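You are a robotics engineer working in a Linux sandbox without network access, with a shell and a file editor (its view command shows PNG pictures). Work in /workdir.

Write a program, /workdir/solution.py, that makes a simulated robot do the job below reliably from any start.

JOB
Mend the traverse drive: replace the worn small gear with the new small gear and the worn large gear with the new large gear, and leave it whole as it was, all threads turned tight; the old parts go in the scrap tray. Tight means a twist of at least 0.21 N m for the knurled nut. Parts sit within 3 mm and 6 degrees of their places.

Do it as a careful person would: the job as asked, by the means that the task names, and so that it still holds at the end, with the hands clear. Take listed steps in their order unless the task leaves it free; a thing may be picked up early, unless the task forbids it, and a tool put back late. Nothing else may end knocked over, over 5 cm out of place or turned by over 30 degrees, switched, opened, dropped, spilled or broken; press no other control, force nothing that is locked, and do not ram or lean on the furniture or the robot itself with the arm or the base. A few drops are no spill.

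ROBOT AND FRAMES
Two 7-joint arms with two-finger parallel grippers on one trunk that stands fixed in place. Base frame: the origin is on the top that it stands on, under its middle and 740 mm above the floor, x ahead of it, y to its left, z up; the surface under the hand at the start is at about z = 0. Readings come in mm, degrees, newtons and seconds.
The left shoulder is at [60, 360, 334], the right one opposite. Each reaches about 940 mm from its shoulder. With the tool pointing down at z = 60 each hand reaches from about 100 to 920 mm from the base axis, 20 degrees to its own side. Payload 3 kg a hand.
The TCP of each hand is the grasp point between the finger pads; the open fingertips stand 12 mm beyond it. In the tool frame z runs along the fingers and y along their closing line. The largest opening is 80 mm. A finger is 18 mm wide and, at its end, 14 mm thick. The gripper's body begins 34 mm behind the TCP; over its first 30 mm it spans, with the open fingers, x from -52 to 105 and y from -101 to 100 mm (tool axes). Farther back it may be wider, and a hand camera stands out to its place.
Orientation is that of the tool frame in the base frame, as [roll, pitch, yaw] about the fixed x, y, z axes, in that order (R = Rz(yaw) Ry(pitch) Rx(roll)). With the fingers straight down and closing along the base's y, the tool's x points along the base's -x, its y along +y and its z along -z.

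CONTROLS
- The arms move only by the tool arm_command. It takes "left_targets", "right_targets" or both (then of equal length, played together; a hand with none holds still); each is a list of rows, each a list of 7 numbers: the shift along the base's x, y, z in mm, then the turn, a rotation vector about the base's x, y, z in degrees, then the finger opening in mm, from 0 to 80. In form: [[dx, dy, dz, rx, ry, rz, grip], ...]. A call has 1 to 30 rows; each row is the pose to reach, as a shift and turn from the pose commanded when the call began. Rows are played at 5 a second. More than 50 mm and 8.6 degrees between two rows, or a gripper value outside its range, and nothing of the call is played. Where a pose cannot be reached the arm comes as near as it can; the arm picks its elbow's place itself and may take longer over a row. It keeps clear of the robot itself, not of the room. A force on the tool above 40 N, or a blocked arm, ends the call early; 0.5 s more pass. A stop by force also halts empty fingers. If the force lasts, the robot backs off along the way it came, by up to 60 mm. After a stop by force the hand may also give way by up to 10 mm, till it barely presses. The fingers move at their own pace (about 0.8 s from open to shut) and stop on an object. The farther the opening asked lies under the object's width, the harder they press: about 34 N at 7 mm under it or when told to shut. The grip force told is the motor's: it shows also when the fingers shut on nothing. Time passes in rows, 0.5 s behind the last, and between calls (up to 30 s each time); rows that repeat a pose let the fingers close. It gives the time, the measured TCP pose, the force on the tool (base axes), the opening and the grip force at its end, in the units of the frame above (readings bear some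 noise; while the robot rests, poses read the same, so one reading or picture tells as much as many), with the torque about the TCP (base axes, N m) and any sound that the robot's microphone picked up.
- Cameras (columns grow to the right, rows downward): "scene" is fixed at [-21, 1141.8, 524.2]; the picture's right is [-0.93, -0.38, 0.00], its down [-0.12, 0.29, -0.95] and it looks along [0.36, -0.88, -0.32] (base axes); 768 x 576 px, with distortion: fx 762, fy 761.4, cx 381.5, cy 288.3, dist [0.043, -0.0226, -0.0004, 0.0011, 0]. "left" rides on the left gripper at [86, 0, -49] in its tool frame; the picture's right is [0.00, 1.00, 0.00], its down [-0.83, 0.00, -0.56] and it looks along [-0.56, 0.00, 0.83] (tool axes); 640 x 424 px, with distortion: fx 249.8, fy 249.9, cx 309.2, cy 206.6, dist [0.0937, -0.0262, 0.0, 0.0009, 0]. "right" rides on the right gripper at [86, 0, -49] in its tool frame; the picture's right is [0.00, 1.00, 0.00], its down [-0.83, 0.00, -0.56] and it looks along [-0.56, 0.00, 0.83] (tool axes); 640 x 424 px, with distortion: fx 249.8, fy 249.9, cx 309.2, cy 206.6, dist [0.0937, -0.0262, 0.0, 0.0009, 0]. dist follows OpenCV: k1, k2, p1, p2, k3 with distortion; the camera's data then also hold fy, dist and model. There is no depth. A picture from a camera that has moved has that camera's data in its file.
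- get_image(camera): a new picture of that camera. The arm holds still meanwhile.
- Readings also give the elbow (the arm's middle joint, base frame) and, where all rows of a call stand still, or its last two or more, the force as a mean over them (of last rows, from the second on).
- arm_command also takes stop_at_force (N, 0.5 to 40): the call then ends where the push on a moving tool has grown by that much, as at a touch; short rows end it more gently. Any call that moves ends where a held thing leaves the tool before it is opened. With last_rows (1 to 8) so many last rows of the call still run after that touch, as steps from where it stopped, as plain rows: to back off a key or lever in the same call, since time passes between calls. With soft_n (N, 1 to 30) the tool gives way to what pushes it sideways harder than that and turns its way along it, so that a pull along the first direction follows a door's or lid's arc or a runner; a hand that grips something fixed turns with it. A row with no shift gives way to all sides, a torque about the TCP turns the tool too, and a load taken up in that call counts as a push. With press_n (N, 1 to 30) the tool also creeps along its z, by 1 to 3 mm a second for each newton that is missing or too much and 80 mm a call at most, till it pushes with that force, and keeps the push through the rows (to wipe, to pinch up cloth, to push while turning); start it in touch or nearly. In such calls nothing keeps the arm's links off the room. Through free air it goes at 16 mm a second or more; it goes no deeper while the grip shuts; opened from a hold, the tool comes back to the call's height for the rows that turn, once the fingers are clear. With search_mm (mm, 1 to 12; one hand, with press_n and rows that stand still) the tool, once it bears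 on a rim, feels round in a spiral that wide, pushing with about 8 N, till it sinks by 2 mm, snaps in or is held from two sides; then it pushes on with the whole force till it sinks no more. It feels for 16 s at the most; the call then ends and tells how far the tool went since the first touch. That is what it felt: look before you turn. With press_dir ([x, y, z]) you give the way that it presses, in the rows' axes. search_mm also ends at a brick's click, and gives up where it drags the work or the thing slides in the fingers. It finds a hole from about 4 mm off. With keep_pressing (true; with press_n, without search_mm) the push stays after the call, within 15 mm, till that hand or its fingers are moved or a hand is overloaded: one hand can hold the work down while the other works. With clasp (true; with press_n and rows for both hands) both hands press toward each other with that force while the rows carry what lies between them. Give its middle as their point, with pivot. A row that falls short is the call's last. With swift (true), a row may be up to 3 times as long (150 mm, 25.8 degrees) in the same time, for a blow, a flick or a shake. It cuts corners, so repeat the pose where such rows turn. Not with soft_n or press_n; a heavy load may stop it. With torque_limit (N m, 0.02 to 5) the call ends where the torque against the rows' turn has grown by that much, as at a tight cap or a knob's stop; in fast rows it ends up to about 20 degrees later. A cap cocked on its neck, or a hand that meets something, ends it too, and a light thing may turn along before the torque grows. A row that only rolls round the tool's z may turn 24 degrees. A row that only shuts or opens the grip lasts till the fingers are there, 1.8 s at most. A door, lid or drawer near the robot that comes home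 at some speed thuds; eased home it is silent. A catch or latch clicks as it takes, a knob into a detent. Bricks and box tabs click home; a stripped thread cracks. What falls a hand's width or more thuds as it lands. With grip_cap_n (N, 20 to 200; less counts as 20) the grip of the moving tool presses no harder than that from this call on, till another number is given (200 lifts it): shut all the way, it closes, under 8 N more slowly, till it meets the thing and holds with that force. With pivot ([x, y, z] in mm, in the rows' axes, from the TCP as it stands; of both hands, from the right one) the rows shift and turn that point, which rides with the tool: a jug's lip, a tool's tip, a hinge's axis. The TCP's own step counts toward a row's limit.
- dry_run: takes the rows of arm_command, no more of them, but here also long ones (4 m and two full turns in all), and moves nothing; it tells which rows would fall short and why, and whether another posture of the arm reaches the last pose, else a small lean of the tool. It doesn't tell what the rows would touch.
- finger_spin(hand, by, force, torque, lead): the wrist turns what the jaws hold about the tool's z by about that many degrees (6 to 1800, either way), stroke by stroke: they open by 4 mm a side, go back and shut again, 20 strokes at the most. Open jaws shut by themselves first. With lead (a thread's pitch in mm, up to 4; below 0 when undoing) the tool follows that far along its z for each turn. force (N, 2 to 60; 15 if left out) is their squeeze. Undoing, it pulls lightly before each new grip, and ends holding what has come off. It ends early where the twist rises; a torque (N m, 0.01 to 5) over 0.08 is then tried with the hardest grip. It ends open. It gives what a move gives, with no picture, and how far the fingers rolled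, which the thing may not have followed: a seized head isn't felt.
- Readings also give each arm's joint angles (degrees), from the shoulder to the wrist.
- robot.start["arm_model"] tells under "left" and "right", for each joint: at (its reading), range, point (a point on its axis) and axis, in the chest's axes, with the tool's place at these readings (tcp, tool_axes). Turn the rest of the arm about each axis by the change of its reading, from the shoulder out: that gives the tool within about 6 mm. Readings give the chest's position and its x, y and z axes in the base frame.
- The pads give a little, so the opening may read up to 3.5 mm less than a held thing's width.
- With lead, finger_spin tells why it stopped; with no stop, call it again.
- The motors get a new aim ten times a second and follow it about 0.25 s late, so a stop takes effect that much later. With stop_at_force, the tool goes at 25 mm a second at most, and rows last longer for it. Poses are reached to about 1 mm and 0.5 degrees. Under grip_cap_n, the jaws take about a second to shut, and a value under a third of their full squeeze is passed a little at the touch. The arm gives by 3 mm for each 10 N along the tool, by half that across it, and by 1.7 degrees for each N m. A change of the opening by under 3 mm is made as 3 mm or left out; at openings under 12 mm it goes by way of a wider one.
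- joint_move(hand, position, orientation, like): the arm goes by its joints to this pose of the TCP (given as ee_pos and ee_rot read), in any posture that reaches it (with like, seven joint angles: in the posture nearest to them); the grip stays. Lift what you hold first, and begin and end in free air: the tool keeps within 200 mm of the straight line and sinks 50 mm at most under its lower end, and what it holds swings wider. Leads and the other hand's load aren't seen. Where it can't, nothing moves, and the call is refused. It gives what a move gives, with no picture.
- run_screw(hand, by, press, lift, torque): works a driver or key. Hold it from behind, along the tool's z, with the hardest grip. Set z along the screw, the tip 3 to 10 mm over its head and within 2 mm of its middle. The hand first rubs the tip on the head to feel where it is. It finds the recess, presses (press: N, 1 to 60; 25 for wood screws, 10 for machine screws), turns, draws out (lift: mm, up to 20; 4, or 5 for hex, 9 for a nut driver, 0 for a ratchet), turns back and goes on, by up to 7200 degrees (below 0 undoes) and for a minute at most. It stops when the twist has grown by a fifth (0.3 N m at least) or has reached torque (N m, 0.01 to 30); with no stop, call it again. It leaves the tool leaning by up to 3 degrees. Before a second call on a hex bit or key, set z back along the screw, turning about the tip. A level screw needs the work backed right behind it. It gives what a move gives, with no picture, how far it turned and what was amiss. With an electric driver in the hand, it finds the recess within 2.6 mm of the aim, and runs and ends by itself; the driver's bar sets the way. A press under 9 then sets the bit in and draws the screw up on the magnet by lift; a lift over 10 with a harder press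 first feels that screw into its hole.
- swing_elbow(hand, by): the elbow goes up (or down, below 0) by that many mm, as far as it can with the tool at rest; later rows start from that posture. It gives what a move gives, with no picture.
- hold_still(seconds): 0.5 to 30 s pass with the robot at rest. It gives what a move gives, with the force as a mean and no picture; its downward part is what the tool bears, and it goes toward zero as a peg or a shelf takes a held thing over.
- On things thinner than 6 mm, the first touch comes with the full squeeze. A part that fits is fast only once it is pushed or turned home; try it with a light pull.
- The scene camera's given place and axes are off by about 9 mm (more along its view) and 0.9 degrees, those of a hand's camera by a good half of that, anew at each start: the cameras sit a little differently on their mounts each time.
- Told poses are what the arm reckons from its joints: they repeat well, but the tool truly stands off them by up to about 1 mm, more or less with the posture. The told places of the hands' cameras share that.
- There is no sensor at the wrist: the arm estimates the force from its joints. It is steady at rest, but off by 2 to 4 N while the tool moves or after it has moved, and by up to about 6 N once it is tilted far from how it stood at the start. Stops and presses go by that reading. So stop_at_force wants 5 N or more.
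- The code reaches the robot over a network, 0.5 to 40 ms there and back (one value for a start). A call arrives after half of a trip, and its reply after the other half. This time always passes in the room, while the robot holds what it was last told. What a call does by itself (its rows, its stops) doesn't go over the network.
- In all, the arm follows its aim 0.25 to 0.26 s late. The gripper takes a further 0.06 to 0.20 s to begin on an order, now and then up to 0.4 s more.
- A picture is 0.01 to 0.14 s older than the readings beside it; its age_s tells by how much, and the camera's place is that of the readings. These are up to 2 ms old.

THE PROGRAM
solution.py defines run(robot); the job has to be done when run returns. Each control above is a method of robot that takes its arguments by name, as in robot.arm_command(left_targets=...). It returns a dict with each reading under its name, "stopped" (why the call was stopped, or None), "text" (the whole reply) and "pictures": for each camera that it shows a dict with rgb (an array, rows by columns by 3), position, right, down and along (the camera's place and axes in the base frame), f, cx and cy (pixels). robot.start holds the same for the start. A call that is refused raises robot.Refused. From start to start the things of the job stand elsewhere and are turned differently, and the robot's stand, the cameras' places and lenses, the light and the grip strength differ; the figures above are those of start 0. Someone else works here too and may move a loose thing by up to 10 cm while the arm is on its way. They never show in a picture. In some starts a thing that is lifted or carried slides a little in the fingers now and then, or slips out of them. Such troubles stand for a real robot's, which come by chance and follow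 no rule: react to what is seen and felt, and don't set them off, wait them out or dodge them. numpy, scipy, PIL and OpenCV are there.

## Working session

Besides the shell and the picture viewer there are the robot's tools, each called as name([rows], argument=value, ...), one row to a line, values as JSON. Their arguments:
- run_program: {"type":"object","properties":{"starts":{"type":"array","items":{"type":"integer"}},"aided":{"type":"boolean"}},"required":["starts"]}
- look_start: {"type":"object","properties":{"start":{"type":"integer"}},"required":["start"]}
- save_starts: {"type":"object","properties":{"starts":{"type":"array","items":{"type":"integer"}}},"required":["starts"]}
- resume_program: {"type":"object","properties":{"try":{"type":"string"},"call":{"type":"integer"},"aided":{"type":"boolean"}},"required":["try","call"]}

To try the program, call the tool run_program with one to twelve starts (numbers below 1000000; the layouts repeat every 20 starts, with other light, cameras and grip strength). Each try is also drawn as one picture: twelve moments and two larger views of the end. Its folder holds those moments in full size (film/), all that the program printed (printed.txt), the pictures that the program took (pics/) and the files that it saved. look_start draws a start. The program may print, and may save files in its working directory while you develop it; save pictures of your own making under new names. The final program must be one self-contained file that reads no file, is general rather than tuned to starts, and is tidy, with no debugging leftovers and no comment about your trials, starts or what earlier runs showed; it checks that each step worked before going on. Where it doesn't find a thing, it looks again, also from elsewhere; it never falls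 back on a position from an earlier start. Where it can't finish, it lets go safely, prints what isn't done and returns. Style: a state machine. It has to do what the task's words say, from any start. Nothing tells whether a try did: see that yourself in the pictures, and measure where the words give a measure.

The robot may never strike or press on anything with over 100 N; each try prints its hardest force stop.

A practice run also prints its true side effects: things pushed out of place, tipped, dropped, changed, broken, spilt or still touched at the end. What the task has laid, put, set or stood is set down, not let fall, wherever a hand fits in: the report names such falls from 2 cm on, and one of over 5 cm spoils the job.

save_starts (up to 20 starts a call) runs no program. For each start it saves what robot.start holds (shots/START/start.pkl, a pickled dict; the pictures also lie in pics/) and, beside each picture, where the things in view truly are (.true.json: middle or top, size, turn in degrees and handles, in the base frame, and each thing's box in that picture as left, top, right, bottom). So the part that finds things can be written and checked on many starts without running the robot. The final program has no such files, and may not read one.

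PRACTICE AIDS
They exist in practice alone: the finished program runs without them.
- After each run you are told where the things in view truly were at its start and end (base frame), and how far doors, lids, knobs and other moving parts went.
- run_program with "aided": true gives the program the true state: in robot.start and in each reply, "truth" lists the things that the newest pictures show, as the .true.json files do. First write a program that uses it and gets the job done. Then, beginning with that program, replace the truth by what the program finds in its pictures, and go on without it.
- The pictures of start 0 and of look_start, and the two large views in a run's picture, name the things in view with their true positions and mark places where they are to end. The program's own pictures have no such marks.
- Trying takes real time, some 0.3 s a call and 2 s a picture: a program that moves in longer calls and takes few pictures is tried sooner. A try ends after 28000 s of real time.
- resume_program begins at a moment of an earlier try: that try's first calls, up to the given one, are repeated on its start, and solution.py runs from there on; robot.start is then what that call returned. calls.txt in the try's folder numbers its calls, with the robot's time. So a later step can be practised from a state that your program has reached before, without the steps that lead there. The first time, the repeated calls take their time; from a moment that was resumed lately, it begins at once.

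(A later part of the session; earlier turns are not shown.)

```bash
cd /workdir && wc -l src/*.py && cat build.sh && cat src/g_job.py
```

```text
  222 src/a_core.py
  251 src/b_view.py
  119 src/c_parts.py
  194 src/d_find.py
  152 src/e_bench.py
  301 src/f_hand.py
  626 src/g_job.py
 1865 total
#!/bin/sh
cd /workdir
if [ "$1" = final ]; then cat src/*.py > solution.py; else cat src/*.py dev/hooks.py $1 > solution.py; fi
python -m py_compile solution.py && wc -l solution.py
# ---------------------------------------------------------------- the job

HOVER = 45.0  # from which a hand comes down on a part
TIGHT_TORQUE = 0.3  # N m
MOST_SETBACKS = 14  # for one step
TIPPED = 35.0  # the lean from which a part has to be turned up
RIM_TILTS = range(-30, 61, 5)  # of a hand near the table
GRASPS = ([(tilt, (0, 0, 0)) for tilt in (0, 15, -15, 30, -30, 42, 52)]  # each with the tool's offset in its own frame
          + [(tilt, (aside, 0, -6)) for tilt in (0, 15, -15) for aside in (0, 6, -6)])
GOALS = {Place.LOOSE: "taken off", Place.SCRAPPED: "in the scrap tray", Place.MOUNTED: "fitted"}

STATIONS = (  # for the overviews: x, y on the hand's own side, tilt; a later round looks from elsewhere
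    {"left": ((380, 330, 30), (380, 60, 30), (430, 130, 0)), "right": ((380, 240, 30), (430, 180, 0))},
    {"left": ((470, 420, 30), (330, 120, 38), (480, 0, 15)), "right": ((470, 340, 25), (330, 60, 38))})


class State(Enum):
    SURVEY = auto()
    CALIBRATE = auto()
    CHOOSE = auto()
    UNSCREW = auto()
    PULL_OFF = auto()
    FIND = auto()
    SIZE_UP = auto()
    TURN_UP = auto()
    PICK_UP = auto()
    PUT_ASIDE = auto()
    SCRAP = auto()
    SEAT = auto()
    START_NUT = auto()
    CHECK_SEAT = auto()
    TIGHTEN = auto()
    INSPECT = auto()
    RECOVER = auto()
    GIVE_UP = auto()
    DONE = auto()


class Mender:
    """The state machine. Each state is the method of its name, which gives the next state."""

    def __init__(self, robot):
        self.robot, self.bench = robot, Bench()
        readings = dict(robot.hold_still(seconds=0.5))
        self.hands = [Hand(robot, side, readings) for side in ("left", "right")]
        self.hand = None  # the one at work; the other rests
        bench = self.bench
        self.steps = ([(part, Place.LOOSE) for part in (*bench.nuts, bench.bridge)]
                      + [(part, Place.SCRAPPED) for part in bench.worn]
                      + [(part, Place.MOUNTED) for part in (*bench.new, bench.bridge, *bench.nuts[::-1])])
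        self.setbacks = self.surveys = self.inspections = 0
        self.overviews = []  # each with the hand that took it
        self.grasp = None  # the hand and the heading with which the part was last approached
        self.tried = []  # for this step's setbacks: the hand, and the heading if it did not get hold of the part

    @property
    def part(self):
        return self.steps[0][0]

    def run(self):
        state = State.SURVEY
        while state is not State.DONE:
            try:
                state = self.enter(state if self.setbacks <= MOST_SETBACKS else State.GIVE_UP)
            except OutOfReach as trouble:
                state = self.set_back(trouble, State.PUT_ASIDE if self.hand and self.hand.part else State.RECOVER)
            except (Setback, self.robot.Refused) as trouble:
                state = self.set_back(trouble, State.RECOVER)

    def enter(self, state):
        return getattr(self, state.name.lower())()

    def set_back(self, why, state):
        """Notes what holds the step up, and gives the state that deals with it."""
        print(f"Held up: {why}.")
        self.setbacks += 1
        if self.grasp:
            hand, heading = self.grasp
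            self.tried.append((hand, [] if hand.part else [heading]))
        self.grasp = None
        return state

    # Shared moves.

    def use(self, hand):
        """Brings a hand to work, after the other has gone to rest."""
        if hand is not self.hand:
            self.withdraw()
            self.hand = hand
            hand.go(hand.gate())
        return hand

    def withdraw(self):
        hand = self.hand
        if hand:
            if hand.pose.p[2] > 280 or not hand.travel(hand.gate(), self.bench):
                hand.go(hand.pose.at_height(HIGH_Z), hand.gate())
            hand.park()
            self.hand = None

    def reach(self, options, what, opening=None):
        """Goes to the best option that is in reach, and gives its key. An option is (cost, hand, poses, key).

        The hand goes to the first of the poses; the others have to be in reach from there.
        """
        options = sorted(options, key=lambda option: option[0] + 0.7 * (option[1] is not self.hand))
        for hand in dict.fromkeys(option[1] for option in options):
            self.use(hand)
            if opening:
                hand.set_fingers(opening)
            hand.raise_elbow()
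            for spare in (8, 0):  # how much lower and nearer its own base the arm could still go
                failed = []
                for _, owner, poses, key in options:
                    end = poses[-1].shifted(-spare * (hand.outward(poses[-1].p) + UP))
                    if owner is hand and len(failed) < 20 and not any(end.is_near(pose, 30, 20) for pose in failed):
                        if hand.travel(poses[0], self.bench, then=[*poses[1:], end], low=spare > 0):
                            return key
                        failed.append(end)
        raise OutOfReach(f"no hand reaches {what}")

    def roomy(self, options, opening, but=None, loaded=False):
        """The easiest of the options whose poses are clear, with the cost of a tight fit added."""
        obstacles, kept = self.bench.obstacles(but), []
        for hand in self.hands:
            shape, own = hand.shape(opening, hand.hold if loaded else None), []
            for cost, owner, poses, key in sorted(options, key=lambda option: option[0]):
                if owner is hand and len(own) < 200:
                    gap = clearance(shape, poses[-1], obstacles)
                    way = (Pose(end.p + share * (start.p - end.p), start.R)
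                           for start, end in zip(poses, poses[1:]) for share in (1, 0.25, 0.5, 0.75))
                    if gap > 0.5 and all(clearance(shape, pose, obstacles) > 0.5 for pose in way):
                        own.append((cost + 3 / gap, hand, poses, key))
            kept += own
        return kept

    def errand(self, hand):
        """How awkward it is for a hand to bring the part where it is to end."""
        ends = self.bench.tray_spots() if self.part in self.bench.worn else [hand.drive * self.part.seat]
        return min((hand.stretch(end.p) for end in ends), default=0.0)

    def handicaps(self):
        """For each hand, how much worse than the other it is placed for that."""
        errands = {hand: self.errand(hand) for hand in self.hands}
        return {hand: min(errand - min(errands.values()), 4) for hand, errand in errands.items()}

    def blame(self, hand, heading):
        """The cost of trying again what has been tried."""
        return sum(0.5 * (used is hand) + sum(3 for before in failed if abs(wrap(2 * (heading - before))) < 40)
                   for used, failed in self.tried)

    def look_at(self, point, distance, best_tilt=10, unlike=()):
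        """Gives a clear view of a point, from another side than the views in unlike."""
        obstacles, options = cKDTree(self.bench.obstacles()), []
        for heading, tilt in itertools.product(range(0, 360, 30), (-10, 10, 30, 50)):
            axes = pointing_down(heading, tilt)
            tool, line = Pose(point - axes @ (CAMERA_AT + distance * CAMERA_AXIS), axes), axes @ CAMERA_AXIS
            blocked = obstacles.query(point - np.outer(np.arange(30, 130, 8), line))[0].min() < 8
            alike = sum(max(line @ view.camera.axis - 0.75, 0) for view in unlike)
            cost = abs(tilt - best_tilt) / 40 + 1.5 * blocked + 12 * alike
            for hand in self.hands:
                twist = abs(wrap(heading - heading_of(hand.pose.R)))
                options.append((cost + hand.strain(tool) + twist / 300, hand, [tool], None))
        self.reach(self.roomy(options, 60), "a place to look from", opening=60)
        return self.hand.look()

    def seat_in(self, view):
        """The pose of the part's seat, with the drive's place checked in a view from close by."""
        hand = self.hand
        drive, support = fit(self.bench.assembly(), hand.drive, [hand.past_load(view)], (0.4, 0.4, 0, 0, 0, 0.15))
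        return (drive if support > 0.4 and apart(drive.p, hand.drive.p) < 2.5 else hand.drive) * self.part.seat

    def height_over(self, seat, view, guesses):
        """How far above its seat a view shows the part on its shaft or studs, or None."""
        shape = self.part.kind.shape
        pose, support = best_fit(shape, [seat.shifted(z * UP) for z in guesses], [view], (0.3, 0.3, 4, 0, 0, 0), 4.5)
        return pose.p[2] - seat.p[2] if support > 0.42 and coloured_share(shape, pose, view) > 0.5 else None

    def go_astray(self, near, why):
        self.part.place, self.part.pose = Place.ASTRAY, near
        raise Setback(f"the {self.part.name} {why}")

    def over_part(self, options, grip):
        """Brings an open hand over the part by the best option. Gives its key, which begins with the heading."""
        options = self.roomy(options, grip.opening, but=self.part)
        key = self.reach(options, f"the {self.part.name}", grip.opening)
        self.grasp = self.hand, key[0]
        return key

    def over_seat(self, hands, headings):
        """Brings an open hand over the part on the drive. Gives the heading."""
        part, options = self.part, []
        for hand in hands:
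            errand = self.errand(hand)
            for heading in headings:
                tool = grasp_pose(part.kind, hand.drive * part.seat, heading)
                cost = hand.strain(tool) + errand + self.blame(hand, heading)
                options.append((cost, hand, [tool.shifted(HOVER * UP), tool], (heading,)))
        return self.over_part(options, part.kind.grip)[0]

    def come_down(self, grasp, way=UP):
        hand = self.hand
        hand.settle(grasp.shifted(way * ((hand.pose.p - grasp.p) @ way)))
        if hand.feel_to(grasp, 8) > 2.5:
            raise Setback(f"the fingers met something on the way down to the {self.part.name}")

    def over_nut(self, wound):
        """Brings the open hand over the nut on its stud, with the wrist wound that far from its middle.

        Gives the tool's pose on the nut, and how far the nut stands above its seat.
        """
        hand = min(self.hands, key=self.errand)
        middle = hand.heading_for((hand.drive * self.part.seat).p, WRIST_MIDDLE)
        heading = self.over_seat([hand], [middle + wound + more for more in (0, -25, 25)])
        view = hand.look()
        seat = self.seat_in(view)
        height = self.height_over(seat, view, (0, 4, 8))
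        if height is None:
            self.go_astray(seat, "is not on its stud")
        return grasp_pose(NUT, seat.shifted(max(height, 0) * UP), heading), height

    def spin(self, grasp, **arguments):
        """Comes down round the nut and spins it. Gives why that stopped."""
        hand = self.hand
        self.come_down(grasp)
        self.part.place = Place.STARTED
        stopped = hand.call("finger_spin", hand=hand.side, **arguments)["stopped"] or ""
        hand.opening = min(hand.width, 80.0)
        return stopped

    def set_down(self, spots, place, is_free):
        """Puts the held part down at the best of the spots, each given with its cost.

        is_free(spot, view) checks the spot from close by.
        """
        hand, part, kind, grip = self.hand, self.part, self.part.kind, self.hand.grip
        hand.check_hold()
        tilts = RIM_TILTS if hand.holds_rim else (None, 15) if place is Place.SCRAPPED else (None,)
        hover, beyond, allowed = (55, 0, 50) if hand.holds_rim else (35, 4, 11)  # a part may swing in a rim grip
        options = []
        for (cost, spot), heading, tilt in itertools.product(spots, kind.headings[::2], tilts):
            tool = hand.tool_for(spot, heading, tilt)
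            twist, lean = abs(wrap(heading_of(tool.R) - heading_of(hand.pose.R))), (tool * hand.hold).tilt
            options.append((cost + hand.strain(tool) + twist / 200 + lean / 6, hand,
                            [tool.shifted(hover * UP), tool], (spot, heading, tilt)))
        spot, heading, tilt = self.reach(self.roomy(options, grip.opening, loaded=True), f"a place for the {part.name}")
        if not is_free(spot, hand.past_load(hand.check_hold())):
            raise Setback(f"the place for the {part.name} is not as it was")
        tool = hand.tool_for(spot, heading, tilt)
        hand.settle(tool.at_height(hand.pose.p[2]))
        if hand.feel_to(tool.shifted(-beyond * UP), 6) > allowed:
            self.bench.taken_spots.append(spot(footprint(kind)))
            raise Setback(f"the {part.name} met something on the way down")
        hand.let_go(Place.ASTRAY if hand.holds_rim else place)
        part.pose = Pose([*part.pose.p[:2], spot.p[2]], spot.R)
        hand.rise(HOVER)
        if part.place is place and coloured_share(kind.shape, part.pose, hand.look()) < 0.5:
            self.go_astray(part.pose, "is not where it was put")

    def carry_cost(self, spot):
        return self.hand.stretch(spot.p) / 2 + apart(spot.p, self.hand.pose.p) / 200

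    def parking_spots(self):
        """Free spots for the held part, each with its cost; best are those where it is easy to take again."""
        bench, kind, handicaps = self.bench, self.part.kind, self.handicaps()
        shape = self.hand.shape(kind.grip.opening)
        obstacles = np.vstack([bench.obstacles(), *((bench.drive * part.seat)(part.kind.shape.skin(8.0))
                                                    for part in bench.parts)])

        def cost(spot):
            for_both = min(max(hand.stretch(spot.p) for hand in self.hands), 3)
            return self.carry_cost(spot) + apart(spot.p, bench.drive.p) / 200 + for_both / 3

        def is_handy(tool):
            return (any(hand.strain(tool) + handicaps[hand] < 2 for hand in self.hands)
                    and all(clearance(shape, tool.shifted(z * UP), obstacles) > 2.5 for z in (0, HOVER)))

        spacing, count = (50, 20) if self.hand.holds_rim else (0, 100)
        spots, handy = [], 0
        for spot in sorted(bench.free_spots(kind), key=cost):
            if handy < count and len(spots) < 3 * count and all(apart(spot.p, kept.p) >= spacing for _, kept in spots):
                good = any(is_handy(grasp_pose(kind, spot, heading)) for heading in kind.headings)
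                spots.append((cost(spot) + 3 * (not good), spot))
                handy += good
        return spots

    def over_with_load(self, headings, turn_by=0):
        """Brings the held part just over the tips that it goes onto. Gives its seat and the tool's pose there."""
        hand, part = self.hand, self.part
< truncated lines 303-341 >
...und the drive how a hand's camera sits, and where that arm has the drive."""
        bench = self.bench
        hand = self.use(min((hand for hand in self.hands if not hand.drive), key=lambda hand: hand is not self.hand))
        views = []
        for wrist, along, z in ((55, 55, 135), (55, -55, 135), (-35, 0, 170), (-125, 0, 150)):
            axes = pointing_down(hand.heading_for(bench.drive.p, wrist), 10)
            if hand.travel(Pose(bench.drive([0, along, z + 5 * self.setbacks]) - 12 * axes[:, 0], axes), bench):
                views.append(hand.look())
        if len(views) < 3:
            return self.set_back(f"the {hand.side} hand cannot look round the drive", State.SURVEY)
        mount, drive, quality = calibrate(bench.assembly(), bench.drive, views)
        if quality < 0.5:
            return self.set_back(f"the {hand.side} camera's views of the drive do not agree", State.SURVEY)
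        hand.mount, hand.drive, bench.drive = mount, drive, drive
        for owner, view in self.overviews:
            view.place_camera(owner.mount)
        if all(hand.drive for hand in self.hands):
            bench.read_overviews()
            for gear in bench.new:
                gear.pose = next(iter(bench.spot(gear, bench.overviews, 0.8)), None)
        return State.CHOOSE

    def choose(self):
        """Picks the state that brings the present step on."""
        if not (self.bench.drive and self.bench.tray):
            return State.PUT_ASIDE if self.hand and self.hand.part else State.SURVEY
        if not all(hand.drive for hand in self.hands):
            return State.CALIBRATE
        while self.steps and self.part.place is self.steps[0][1]:
            self.steps.pop(0)
            self.setbacks, self.grasp, self.tried, self.bench.decoys = 0, None, [], []
        if not self.steps:
            return State.INSPECT
        part, goal = self.steps[0]
        if part.place is Place.ASTRAY and part.pose and apart(part.pose.p, (self.bench.drive * part.seat).p) < 60:
            return State.CHECK_SEAT
        if part.place in (Place.LOOSE, Place.ASTRAY):
            return State.FIND
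        if part.place is Place.HELD:
            if self.hand.holds_rim and goal is Place.MOUNTED:
                return State.PUT_ASIDE
            fitting = State.START_NUT if part.kind is NUT else State.SEAT
            return {Place.LOOSE: State.PUT_ASIDE, Place.SCRAPPED: State.SCRAP, Place.MOUNTED: fitting}[goal]
        if goal is Place.MOUNTED:
            return State.TIGHTEN
        return State.UNSCREW if part.kind is NUT else State.PULL_OFF

    def unscrew(self):
        for _ in range(7):
            grasp, _ = self.over_nut(-90)
            if "come off" in self.spin(grasp, by=-1800, force=30, torque=1.0, lead=-THREAD_PITCH):
                self.hand.take(self.part, Pose(self.hand.pose(NUT.grip.at)), NUT.grip)
                self.hand.rise(25)
                return State.CHOOSE
        raise Setback(f"the {self.part.name} does not come off")

    def pull_off(self):
        part = self.part
        heading = self.over_seat(self.hands, part.kind.headings)
        hand = self.hand
        seat = self.seat_in(hand.look())
        self.come_down(grasp_pose(part.kind, seat, heading))
        hand.take(part, seat, part.kind.grip)
        hand.rise(part.tip + 12 - seat.p[2])
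        return State.CHOOSE

    def find(self):
        """Looks for a loose part where it was last seen, or else where the overviews seem to show it."""
        part, bench = self.part, self.bench
        for guess in [part.pose] if part.pose else bench.spot(part, bench.overviews, 0.6)[:3]:
            views = []
            for distance in (180, 330, 180):
                point = guess(part.kind.grip.at) - 10 * UP
                views.append(self.look_at(point, distance, unlike=views))
                seen = bench.spot(part, views[-1:], 0.7)
                if seen:
                    guess = part.pose = seen[0]
                    bench.review(views[-1], but=part)
                    if part.may_be_tipped:
                        return State.SIZE_UP
                    if distance == 180 and apart(guess(part.kind.grip.at), point) < 60:
                        return State.PICK_UP
        part.place, part.pose, bench.decoys = Place.ASTRAY, None, []
        return self.set_back(f"the {part.name} is not in sight", State.SURVEY)

    def size_up(self):
        """Sees from three sides how a round part lies that has fallen; a view in which it is hidden is left out."""
        part, bench, kind = self.part, self.bench, self.part.kind
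        pose, looks, views = part.pose, [], []
        while len(views) < 3 and len(looks) - len(views) < 3:
            middle = pose(kind.rim.at)
            looks.append(bench.uncluttered(self.look_at(middle, 160, unlike=looks), part))
            fitted, score = fit_outline(kind, views + looks[-1:], middle)
            if score > 0.68:
                pose, views = fitted, views + looks[-1:]
        if len(views) < 2:
            bench.decoys.append(part.pose)
            part.pose = None
            return self.set_back(f"the {part.name} is not where it seemed to be", State.SURVEY)
        part.pose = pose
        if part in bench.worn and bench.in_tray(pose(kind.rim.at)):
            part.place = Place.SCRAPPED
            return State.CHOOSE
        if pose.tilt > TIPPED:
            return State.TURN_UP
        part.pose, _ = best_fit(kind.shape, [Pose(pose.p), pose], views, (3, 3, 3, 6, 6, 0), slide=4.5)
        return State.PICK_UP

    def turn_up(self):
        """Takes a part that has tipped over by its rim, such that the hand can turn it as far upright as may be."""
        part, kind, pose = self.part, self.part.kind, self.part.pose
        options = []
        for hand, heading, tilt in itertools.product(self.hands, bearing(pose.axis) + np.arange(0, 360, 15), RIM_TILTS):
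            tool = rim_pose(kind, pose, heading, tilt)
            axis = pose.axis @ tool.R
            lean_left = min(Pose(R=pointing_down(0, end) @ tool.R.T @ pose.R).tilt for end in RIM_TILTS[::2])
            askew = 6 * abs(axis[1]) + 8 * abs(axis[1]) * np.hypot(axis[0], axis[2])  # rim, else faces, else corners
            cost = hand.strain(tool) + self.blame(hand, heading) + askew + lean_left / 10 + abs(tilt) / 100
            options.append((cost, hand, [tool.shifted(HOVER * UP), tool], (heading, tilt)))
        heading, tilt = self.over_part(options, kind.rim)
        if Outline(self.hand.look(), kind, pose(kind.rim.at)).score(pose) < 0.45:
            raise Setback(f"the {part.name} is no longer where it was")
        self.come_down(rim_pose(kind, pose, heading, tilt))
        self.hand.take(part, pose, kind.rim)
        self.hand.rise(30)
        return self.set_back(f"the {part.name} has tipped over", State.CHOOSE)

    def pick_up(self):
        """Takes a loose part from above; where there is no room for that, aslant or with the fingertips."""
        part, kind = self.part, self.part.kind
        handicaps, options = self.handicaps(), []
        for hand, heading, (tilt, offset) in itertools.product(self.hands, kind.headings, GRASPS):
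            tool = grasp_pose(kind, part.pose, heading, tilt, offset)
            awkward = 3 + abs(tilt) / 12 + np.linalg.norm(offset) / 2 if tilt or any(offset) else handicaps[hand]
            options.append((hand.strain(tool) + self.blame(hand, heading) + awkward, hand,
                            [tool.shifted(HOVER * part.pose.axis), tool], (heading, tilt, offset)))
        heading, tilt, offset = self.over_part(options, kind.grip)
        hand, flat = self.hand, part.pose.tilt < 5
        seed, lean = (Pose(part.pose.p, yawed(part.pose.yaw)), 0) if flat else (part.pose, 3)
        spread = (3, 3, 1.5, lean, lean, 0 if kind.is_round else 2)
        pose, support = fit(kind.shape, seed, [hand.look()], spread, slide=9)
        if support < 0.55:
            raise Setback(f"the {part.name} is no longer where it was")
        if flat and abs(pose.p[2]) < 3:
            pose = pose.at_height(0.0)
        part.pose = pose
        self.come_down(grasp_pose(kind, pose, heading, tilt, offset), pose.axis)
        hand.take(part, pose, kind.grip)
        hand.rise(max(30, STUD_TOP + 10 - pose.p[2]) if self.bench.over_drive(pose.p) else 30, pose.axis)
        hand.check_hold()
        if (tilt or any(offset)) and part not in self.bench.worn:
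            self.bench.taken_spots.append(pose(footprint(kind)))
            return self.set_back(f"the {part.name} is held awkwardly and has to be taken anew", State.PUT_ASIDE)
        return State.CHOOSE

    def put_aside(self):
        def is_free(spot, view):
            points = spot(footprint(self.part.kind))
            pixels = view.project(points)
            bare = view.sample(view.mask("table"), pixels)[view.shows(pixels)]
            if len(bare) > 4 and bare.mean() < 0.85:
                self.bench.taken_spots.append(points)
                return False
            return True

        self.set_down(self.parking_spots(), Place.LOOSE, is_free)
        return State.CHOOSE

    def scrap(self):
        def is_free(_, view):
            tray, support = fit(TRAY, self.bench.tray, [view], (8, 8, 0, 0, 0, 4), slide=12)
            moved = apart(tray.p, self.bench.tray.p) > 8
            self.bench.tray = tray if support > 0.25 else None
            return self.bench.tray and not moved

        def crowding(spot):
            return sum(max(75 - apart(spot.p, other.pose.p), 0) / 20 for other in self.bench.lying())

        spots = [(self.carry_cost(spot) + crowding(spot), spot) for spot in self.bench.tray_spots()]
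        self.set_down(spots, Place.SCRAPPED, is_free)
        return State.CHOOSE

    def seat(self):
        """Slides a gear onto its shaft, or the bridge onto the studs."""
        hand, kind = self.hand, self.part.kind
        _, home = self.over_with_load(range(0, 360, 15) if kind.is_round else (0,))
        for allowed in (2, 2, 5, 5, 5):
            gap = hand.feel_to(hand.pose.at_height(home.p[2] - 2), 8) - 2
            if gap < allowed:
                hand.let_go(Place.ASTRAY)
                hand.rise(HOVER + 10)
                return State.CHECK_SEAT
            if kind.is_round and gap < 15:
                hand.twist((4, 8, 12, 8, 4, 0, -4, -8, -12, -8, -4, 0), press_n=4)
            else:
                hand.play([hand.pose] * 2, press_n=10, search_mm=4)
        raise Setback(f"the {self.part.name} does not go home")

    def start_nut(self):
        """Sets a nut on its stud and gives it half a turn under a light push."""
        hand = self.hand
        middle = hand.heading_for((hand.drive * self.part.seat).p, WRIST_MIDDLE)
        seat, home = self.over_with_load([middle + 90 + more for more in (0, -20, 20)], turn_by=-180)

        def on_thread():
            hand.check_hold()
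            return (hand.pose * hand.hold).p[2] - seat.p[2] < THREAD_LENGTH + 2.5

        hand.feel_to(home.shifted(4 * UP), 6)
        if not on_thread():
            hand.play([hand.pose] * 2, press_n=8, search_mm=3)
        if not on_thread():
            raise Setback(f"the {self.part.name} does not find its stud")
        hand.twist(np.arange(-7.5, -181, -7.5), press_n=5)
        hand.let_go(Place.STARTED)
        hand.rise(HOVER)
        return State.CHOOSE

    def check_seat(self):
        """Sees whether the part that a hand has just left, or lost, sits on the drive."""
        part, views, height = self.part, [], None
        top = (self.bench.drive * part.seat)(part.kind.grip.at)
        while height is None and len(views) < 2:
            overhead = self.hand and not views and apart(self.hand.pose.p, top) < 20
            views.append(self.hand.look() if overhead else self.look_at(top, 150, unlike=views))
            seat = self.seat_in(views[-1])
            height = self.height_over(seat, views[-1], (0, 4, 8, 12))
        if height is None:
            return self.set_back(f"the {part.name} is not on its seat", State.FIND)
        part.pose = seat.shifted(height * UP)
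        if part.kind is not NUT and height > 2:
            return self.set_back(f"the {part.name} is not home", State.PICK_UP if part.kind.is_round else State.FIND)
        part.place = Place.STARTED if part.kind is NUT else Place.MOUNTED
        return State.CHOOSE

    def tighten(self):
        """Spins the nut down till it stands the torque and is seen to be home."""
        stopped = ""
        for _ in range(7):
            grasp, height = self.over_nut(90)
            if "twist" in stopped and height < 1.5:
                self.part.place = Place.MOUNTED
                return State.CHOOSE
            stopped = self.spin(grasp, by=1080, force=20, torque=TIGHT_TORQUE, lead=THREAD_PITCH)
        raise Setback(f"the {self.part.name} does not get tight")

    def inspect(self):
        """Makes sure that the worn gears still lie in the tray."""
        self.inspections += 1
        if self.inspections > 3:
            print("Not confirmed: the worn gears in the tray.")
            return State.GIVE_UP
        view = self.look_at(self.bench.tray.p, 220, best_tilt=30)
        for gear in self.bench.worn:
            if coloured_share(gear.kind.shape, gear.pose, view) < 0.4:
                gear.place = Place.ASTRAY
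                self.steps.append((gear, Place.SCRAPPED))
        if self.steps:
            return State.CHOOSE
        self.withdraw()
        print("The drive is mended.")
        return State.DONE

    def recover(self):
        """Takes stock of what the hand holds, and backs it off."""
        hand = self.hand
        if hand:
            hand.call("hold_still", seconds=1.0)
            if hand.part and not hand.grips(hand.grip):
                hand.let_go(Place.ASTRAY)
                self.part.pose = Pose([*self.part.pose.p[:2], 0])
            if not hand.part and hand.readings[hand.side + "_gripper_force"] > 5:
                hand.set_fingers(hand.width + 16)
            if hand.pose.p[2] < 280:
                hand.back_off(self.bench)
            if not hand.part and abs(hand.joints[2]) > 60:  # the elbow has come round
                self.withdraw()
        return State.CHOOSE

    def give_up(self):
        """Puts down what is held, clears the hands away and tells what is left."""
        for move in (self.recover, self.put_aside, self.unload, self.withdraw):
            if self.hand and (self.hand.part or move in (self.recover, self.withdraw)):
                with contextlib.suppress(Setback, self.robot.Refused):
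                    move()
        for part, goal in self.steps:
            print(f"Not done: the {part.name} is not {GOALS[goal]}.")
        return State.DONE

    def unload(self):
        """Sets the held part on whatever is under it."""
        hand = self.hand
        hand.feel_to(hand.pose.at_height(10.0), 6)
        hand.let_go(Place.ASTRAY)
        hand.rise(HOVER)


def run(robot):
    Mender(robot).run()
```

```bash
cd /workdir && sed -n 298,345p src/g_job.py && cat src/f_hand.py
```

```text
        home = hand.tool_for(seat, heading)
        hand.settle(home.shifted(above * UP))
        return seat, home

    # The states.

    def survey(self):
        """Looks the bench over from above."""
        if not self.surveys:
            for hand in self.hands:
                hand.go(hand.pose.at_height(max(hand.pose.p[2], HIGH_Z)))
            for self.hand in sorted(self.hands, key=lambda hand: -hand.sign * hand.pose.p[1]):
                self.withdraw()
        stations, self.surveys = STATIONS[self.surveys % len(STATIONS)], self.surveys + 1
        overviews = []
        for hand in sorted(self.hands, key=lambda hand: hand is not self.hand):
            self.use(hand)
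            if hand.pose.p[2] < 280 and not hand.travel(hand.gate(), self.bench):
                hand.go(hand.pose.at_height(HIGH_Z))
            for x, y, tilt in stations[hand.side]:
                hand.opening = 80.0
                hand.go(Pose([x, y * hand.sign, 305], pointing_down(180, tilt)))
                overviews.append((hand, hand.look()))
        self.overviews, self.bench.overviews = overviews, [view for _, view in overviews]
        self.bench.read_overviews(drive_too=not any(hand.drive for hand in self.hands))
        if not (self.bench.drive and self.bench.tray):
            raise Setback("the drive or the tray is not in sight")
        return State.CHOOSE

    def calibrate(self):
        """Finds from views round the drive how a hand's camera sits, and where that arm has the drive."""
        bench = self.bench
        hand = self.use(min((hand for hand in self.hands if not hand.drive), key=lambda hand: hand is not self.hand))
        views = []
        for wrist, along, z in ((55, 55, 135), (55, -55, 135), (-35, 0, 170), (-125, 0, 150)):
            axes = pointing_down(hand.heading_for(bench.drive.p, wrist), 10)
            if hand.travel(Pose(bench.drive([0, along, z + 5 * self.setbacks]) - 12 * axes[:, 0], axes), bench):
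                views.append(hand.look())
        if len(views) < 3:
            return self.set_back(f"the {hand.side} hand cannot look round the drive", State.SURVEY)
        mount, drive, quality = calibrate(bench.assembly(), bench.drive, views)
        if quality < 0.5:
            return self.set_back(f"the {hand.side} camera's views of the drive do not agree", State.SURVEY)
        hand.mount, hand.drive, bench.drive = mount, drive, drive
        for owner, view in self.overviews:
            view.place_camera(owner.mount)
        if all(hand.drive for hand in self.hands):
            bench.read_overviews()
# ---------------------------------------------------------------- the hands

LOAD_Z = 42.0  # of a held part's underside: it clears the tray and all loose things
CARRY_Z, HIGH_Z = 100.0, 335.0  # of the TCP: a held part clears the drive; the hand clears everything
CAMERA_AT, CAMERA_AXIS = np.array([86.0, 0, -49]), np.array([-0.56, 0, 0.83])
WRIST_MIDDLE = -45.0  # of the last joint's range


class Setback(Exception):
    """A step did not go as it should."""


class OutOfReach(Setback):
    """There is no clear way to where a hand has to go."""


class Hand:
    def __init__(self, robot, side, readings):
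        self.robot, self.side, self.readings = robot, side, readings
        self.sign = 1 if side == "left" else -1
        self.shoulder = np.array([60, 360 * self.sign, 0.0])
        self.opening = 80.0
        self.mount = Pose()
        self.drive = None  # the drive's pose as this arm reckons it
        self.part = self.grip = None  # what it holds, and how
        self.grasped = self.hold = None  # that part's pose in the tool's frame: when it was taken, and now

    def call(self, control, **arguments):
        reply = getattr(self.robot, control)(**arguments)
        self.readings.update({name: value for name, value in reply.items() if name.startswith(("left_", "right_"))})
        return reply

    @property
    def pose(self):
        return tool_pose(self.readings, self.side)

    @property
    def width(self):
        return self.readings[self.side + "_grip_width"]

    @property
    def joints(self):
        return self.readings[self.side + "_joint angles"]

    def look(self):
        picture = self.call("get_image", camera=self.side)["pictures"][self.side]
        return View(picture, self.pose, self.width, self.mount)

    def past_load(self, view):
        """A view without what the hand holds."""
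        return view.without([(self.part.kind.shape, view.tool * self.hold)], margin=6) if self.part else view

    # Planning.

    def azimuth(self, point):
        return bearing(point - self.shoulder)

    def heading_for(self, point, wrist):
        """The heading that puts the last joint at about that angle."""
        return 180 + self.azimuth(point) + self.sign * wrist

    def stretch(self, point):
        """How awkward it is to work at a point: 0 is easy, and from about 3 on it may be out of reach."""
        reach = apart(point, self.shoulder)
        shortfalls = ((390 - reach) / 60, (reach - 680) / 65, (310 - apart(point, (60, -440 * self.sign))) / 25,
                      (190 - apart(point, (0, 0))) / 40)  # own base, full stretch, the other arm's base, the trunk
        return ((reach - 540) / 400) ** 2 + sum(max(shortfall, 0) ** 2 for shortfall in shortfalls)

    def strain(self, tool):
        """How awkward a pose is; 0 is easy."""
        wrist = wrap(self.sign * (heading_of(tool.R) - self.heading_for(tool.p, WRIST_MIDDLE)))
        return self.stretch(tool.p - 150 * tool.axis) + (max(abs(wrist) - 100, 0) / 30) ** 2

    def shape(self, opening=None, hold=None):
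        """The room that the hand takes, in the tool's frame."""
        others = [(finger_shape(self.width if opening is None else opening), Pose())]
        return GRIPPER_BODY.joined(others + ([(self.part.kind.shape, hold)] if hold else []))

    def sweep(self, waypoints, step, degrees):
        """Poses through the waypoints, leg by leg, with the wrist turned whichever way stays in its range."""
        legs, start, wrist = [], self.pose, self.joints[6]
        for goal in waypoints:
            twist = wrap(heading_of(goal.R) - heading_of(start.R))
            wrist += self.sign * (twist - wrap(self.azimuth(goal.p) - self.azimuth(start.p)))
            if abs(wrist - WRIST_MIDDLE) > 180 and abs(twist) > 1:
                unwind = 360 * np.sign(wrist - WRIST_MIDDLE)
                twist, wrist = twist - self.sign * unwind, wrist - unwind
            swing = rotvec_of(yawed(-twist) @ goal.R @ start.R.T)
            count = max(np.linalg.norm(goal.p - start.p) / step, np.hypot(twist, np.linalg.norm(swing)) / degrees)
            if count > 0.01:
                legs.append([Pose(start.p + (goal.p - start.p) * s, yawed(twist * s) @ turn(swing * s) @ start.R)
                             for s in np.linspace(0, 1, int(count) + 2)[1:]])
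                start = goal
        return legs

    def rows(self, poses):
        """Poses as the rows of a call; a turn that passes 180 degrees runs on instead of changing its sign."""
        now, rows, rotvec = self.pose, [], np.zeros(3)
        for pose in poses:
            short = rotvec_of(pose.R @ now.R.T)
            long = short * (1 - 360 / max(np.linalg.norm(short), 1e-9))
            rotvec = short if np.linalg.norm(short - rotvec) <= np.linalg.norm(long - rotvec) else long
            rows.append([*(pose.p - now.p), *rotvec, self.opening])
        return {self.side + "_targets": np.array(rows).tolist()}

    def can_follow(self, waypoints):
        poses = sum(self.sweep(waypoints, 150, 45), [])
        return not poses or "fall short" not in self.call("dry_run", **self.rows(poses[:30]))["text"]

    def routes(self, goal, middle, low):
        """Ways to a pose, the plainest first; with low, only those that keep a load near the table."""
        heights = [LOAD_Z + self.grip.at[2], CARRY_Z] if self.part else [CARRY_Z]
        for z in heights if low and self.part else [*heights, 170, HIGH_Z]:
            start, end = (pose.at_height(max(pose.p[2], z)) for pose in (self.pose, goal))
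            yield [start, end, goal]
            if z < HIGH_Z:
                yield [start, Pose(start.p, end.R), end, goal]
                yield [start, Pose(end.p, start.R), end, goal]
                yield [start, Pose(middle + z * UP, start.R), Pose(middle + z * UP, end.R), end, goal]

    def take_route(self, routes, bench, then=()):
        """Goes by the first route that is clear and in reach, as the poses in then are. Tells if there was one."""
        shape, obstacles = self.shape(hold=self.hold), bench.obstacles()

        def is_clear(route):
            needed = min(8.0, *(clearance(shape, pose, obstacles) - 0.5 for pose in (self.pose, route[-1])))
            return all(clearance(shape, pose, obstacles) > needed for leg in self.sweep(route, 15, 6) for pose in leg)

        for route in itertools.islice(filter(is_clear, routes), 5):
            if self.can_follow([*route, *then]):
                self.go(*route)
                return True
        return False

    def travel(self, goal, bench, then=(), low=False):
        return self.take_route(self.routes(goal, bench.drive.p, low), bench, then)

    def outward(self, point):
        """The level way from the arm's base to a point."""
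        return yawed(self.azimuth(point))[:, 0]

    def back_off(self, bench):
        """Lifts the hand clear: straight up if the arm can, else by a way round its own base."""
        now, out = self.pose, self.outward(self.pose.p)
        top = now.at_height(max(now.p[2], CARRY_Z))
        ways = (-now.axis, out, out + np.cross(UP, out), out - np.cross(UP, out))
        if self.can_follow([top, top.shifted(20 * UP)]):
            self.go(top, step=6.0)
        elif not self.take_route(([now.shifted(50 * way), top.shifted(70 * way)] for way in ways), bench):
            self.call("swing_elbow", hand=self.side, by=200)

    # Moving.

    def play(self, poses, **options):
        """Plays poses as rows. Gives the reason if the arm stopped."""
        for first in range(0, len(poses), 30):
            batch = poses[first:first + 30]
            stopped = self.call("arm_command", **self.rows(batch), **options)["stopped"]
            if self.part and not self.grips(self.grip):
                raise Setback(f"the {self.part.name} slipped out of the fingers")
            if stopped:
                return stopped
            if "press_n" not in options and np.linalg.norm(self.pose.p - batch[-1].p) > 9:
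                raise Setback(f"the {self.side} arm fell short")
        return None

    def go(self, *waypoints, step=35.0):
        stopped = self.play([pose for leg in self.sweep(waypoints, step, 7.5) for pose in leg + leg[-1:]])
        if stopped:
            raise Setback(f"the {self.side} arm was stopped: {stopped}")

    def settle(self, goal):
        """Comes to a nearby pose as exactly as the arm can."""
        for _ in range(3):
            if not self.pose.is_near(goal, 0.3, 0.25):
                self.go(goal, step=12.0)

    def feel_to(self, goal, force):
        """Goes slowly to a pose, or till the tool touches. Gives the way that is left, along the move."""
        way = goal.p - self.pose.p
        way /= max(np.linalg.norm(way), 1e-9)
        left = float((goal.p - self.pose.p) @ way)
        for _ in range(4):
            touched = self.play(sum(self.sweep([goal], 1.7 if self.part else 2.5, 4.0), []), stop_at_force=force)
            before, left = left, float((goal.p - self.pose.p) @ way)
            if not touched or before - left < 2.5 or left < 2.5:
                break
        return left

    def rise(self, by, way=UP):
        self.go(self.pose.shifted(by * way), step=6.0)

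    def twist(self, angles, **options):
        """Turns the held part about the vertical through its middle, to one angle after the other."""
        now, axis = self.pose, Pose((self.pose * self.hold).p)
        self.play([axis * Pose(R=yawed(angle)) * axis.inv() * now for angle in angles], **options)

    def raise_elbow(self):
        if self.readings[self.side + "_elbow"][2] < 480:
            self.call("swing_elbow", hand=self.side, by=200)

    def park(self):
        """Goes from the gate to rest, and there takes the elbow back up if it has come round."""
        rest = Pose([230, 700 * self.sign, HIGH_Z], pointing_down(180 + 20 * self.sign))
        self.go(rest)
        self.call("swing_elbow", hand=self.side, by=200)
        if abs(self.joints[2]) > 60:
            self.call("joint_move", hand=self.side, position=rest.p.tolist(),
                      orientation=Rotation.from_matrix(rest.R).as_euler("xyz", degrees=True).tolist(),
                      like=[-self.sign * self.azimuth(rest.p), -30, 0, 147, 0, 62, -36])

    def set_fingers(self, opening):
        self.opening = float(np.clip(opening, 0, 80))
        if abs(self.opening - self.width) > 1.5:
            self.call("arm_command", **self.rows([self.pose]))

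    def grips(self, grip):
        return grip.width - grip.slack < self.width < grip.width + 3

    def take(self, part, pose, grip):
        """Shuts the fingers on a part that lies at a pose."""
        self.set_fingers(grip.width - grip.slack - 2.5)
        self.call("arm_command", **self.rows([self.pose] * 2))
        if not self.grips(grip):
            raise Setback(f"the fingers missed the {part.name}")
        hold = self.pose.inv() * pose
        self.grasped = self.hold = hold.shifted([0, -hold(grip.at)[1], 0])
        self.part, self.grip, part.place = part, grip, Place.HELD

    def let_go(self, place):
        """Opens the fingers on the held part, which is then in that place."""
        self.part.place, self.part.pose, opening = place, self.pose * self.hold, self.grip.opening
        self.part = self.grip = self.grasped = self.hold = None
        self.set_fingers(opening)
        self.call("arm_command", **self.rows([self.pose]))

    @property
    def holds_rim(self):
        return self.grip is self.part.kind.rim

    def check_hold(self):
        """Measures how the held part sits in the fingers, in which it may have slid or swung. Gives the view."""
        view, kind = self.look(), self.part.kind
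        if self.holds_rim:
            return view
        shape, near, down = kind.held_shape or kind.shape, [view.from_tool()], -view.tool.R[2]
        slid = [self.grasped.shifted(by * down) for by in (0, 3, 6, 9)]
        hold, support = best_fit(shape, slid, near, (0.8, 0.5, 3, 0, 1.5, 0), slide=3)
        if support < 0.5:
            swung = [Pose(R=turn([0, swing, 0])) * seed for swing in (-30, -15, 15, 30) for seed in slid[::2]]
            other, its_support = best_fit(shape, swung, near, (2, 0.5, 3, 0, 8, 0), slide=9)
            if its_support > max(0.55, support + 0.15):
                hold, support = other, its_support
        if support > 0.35:
            self.hold = hold
        return view

    def tool_for(self, target, heading, tilt=None):
        """The tool's pose that puts the held part at a pose.

        A round part's own turn follows from the heading. Given a tilt of the tool, it comes to lean on its edge there.
        """
        if not self.part.kind.is_round:
            return target * self.hold.inv()
        axes = pointing_down(heading, tilt or 0)
        if tilt is None:
            axes = leaning_to(axes @ self.hold.axis).T @ axes
            return Pose(target.p - axes @ self.hold.p, axes)
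        points = self.hold(self.part.kind.shape.skin(10.0)) @ axes.T
        return Pose(target.p - [*points.mean(0)[:2], points[:, 2].min()], axes)

    def gate(self):
        return Pose([410, 400 * self.sign, HIGH_Z], pointing_down(180))


def clearance(shape, tool, obstacles):
    """How far a hand at a pose is from the table and the obstacles, up to 20 mm."""
    near = obstacles[np.sum((obstacles - tool(np.array([25.0, 0, -120]))) ** 2, 1) < 260 ** 2]
    gap = shape.distance(tool.inv()(near)).min() if len(near) else 20.0
    return float(min(gap, tool(shape.skin(200.0))[:, 2].min() + 1.0, 20.0))


def finger_depth(tilt):
    """How far the fingers' corners reach below the TCP."""
    return 12 * np.cos(np.radians(tilt)) + 9 * abs(np.sin(np.radians(tilt)))


def grasp_pose(kind, pose, heading, tilt=0, offset=(0, 0, 0)):
    """The tool's pose on a part; a tilted hand grips higher, so that the fingers' corners stay as high."""
    axes = (leaning_to(pose.axis) if kind.is_round else pose.R) @ pointing_down(heading, tilt)
    return Pose(pose(kind.grip.at) + max(finger_depth(tilt) - 12, 0) * pose.axis + axes @ offset, axes)


def rim_pose(kind, pose, heading, tilt):
    """The tool's pose round a part that has tipped over, with the fingers off what it lies on."""
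    tool, points = Pose(pose(kind.rim.at), pointing_down(heading, tilt)), pose(kind.shape.skin(10.0))
    across = tool.inv()(points)[:, 1]
    tool = tool.shifted((across.min() + across.max()) / 2 * tool.R[:, 1])
    return tool.at_height(max(tool.p[2], max(points[:, 2].min(), 0) + finger_depth(tilt) + 1.5))
```

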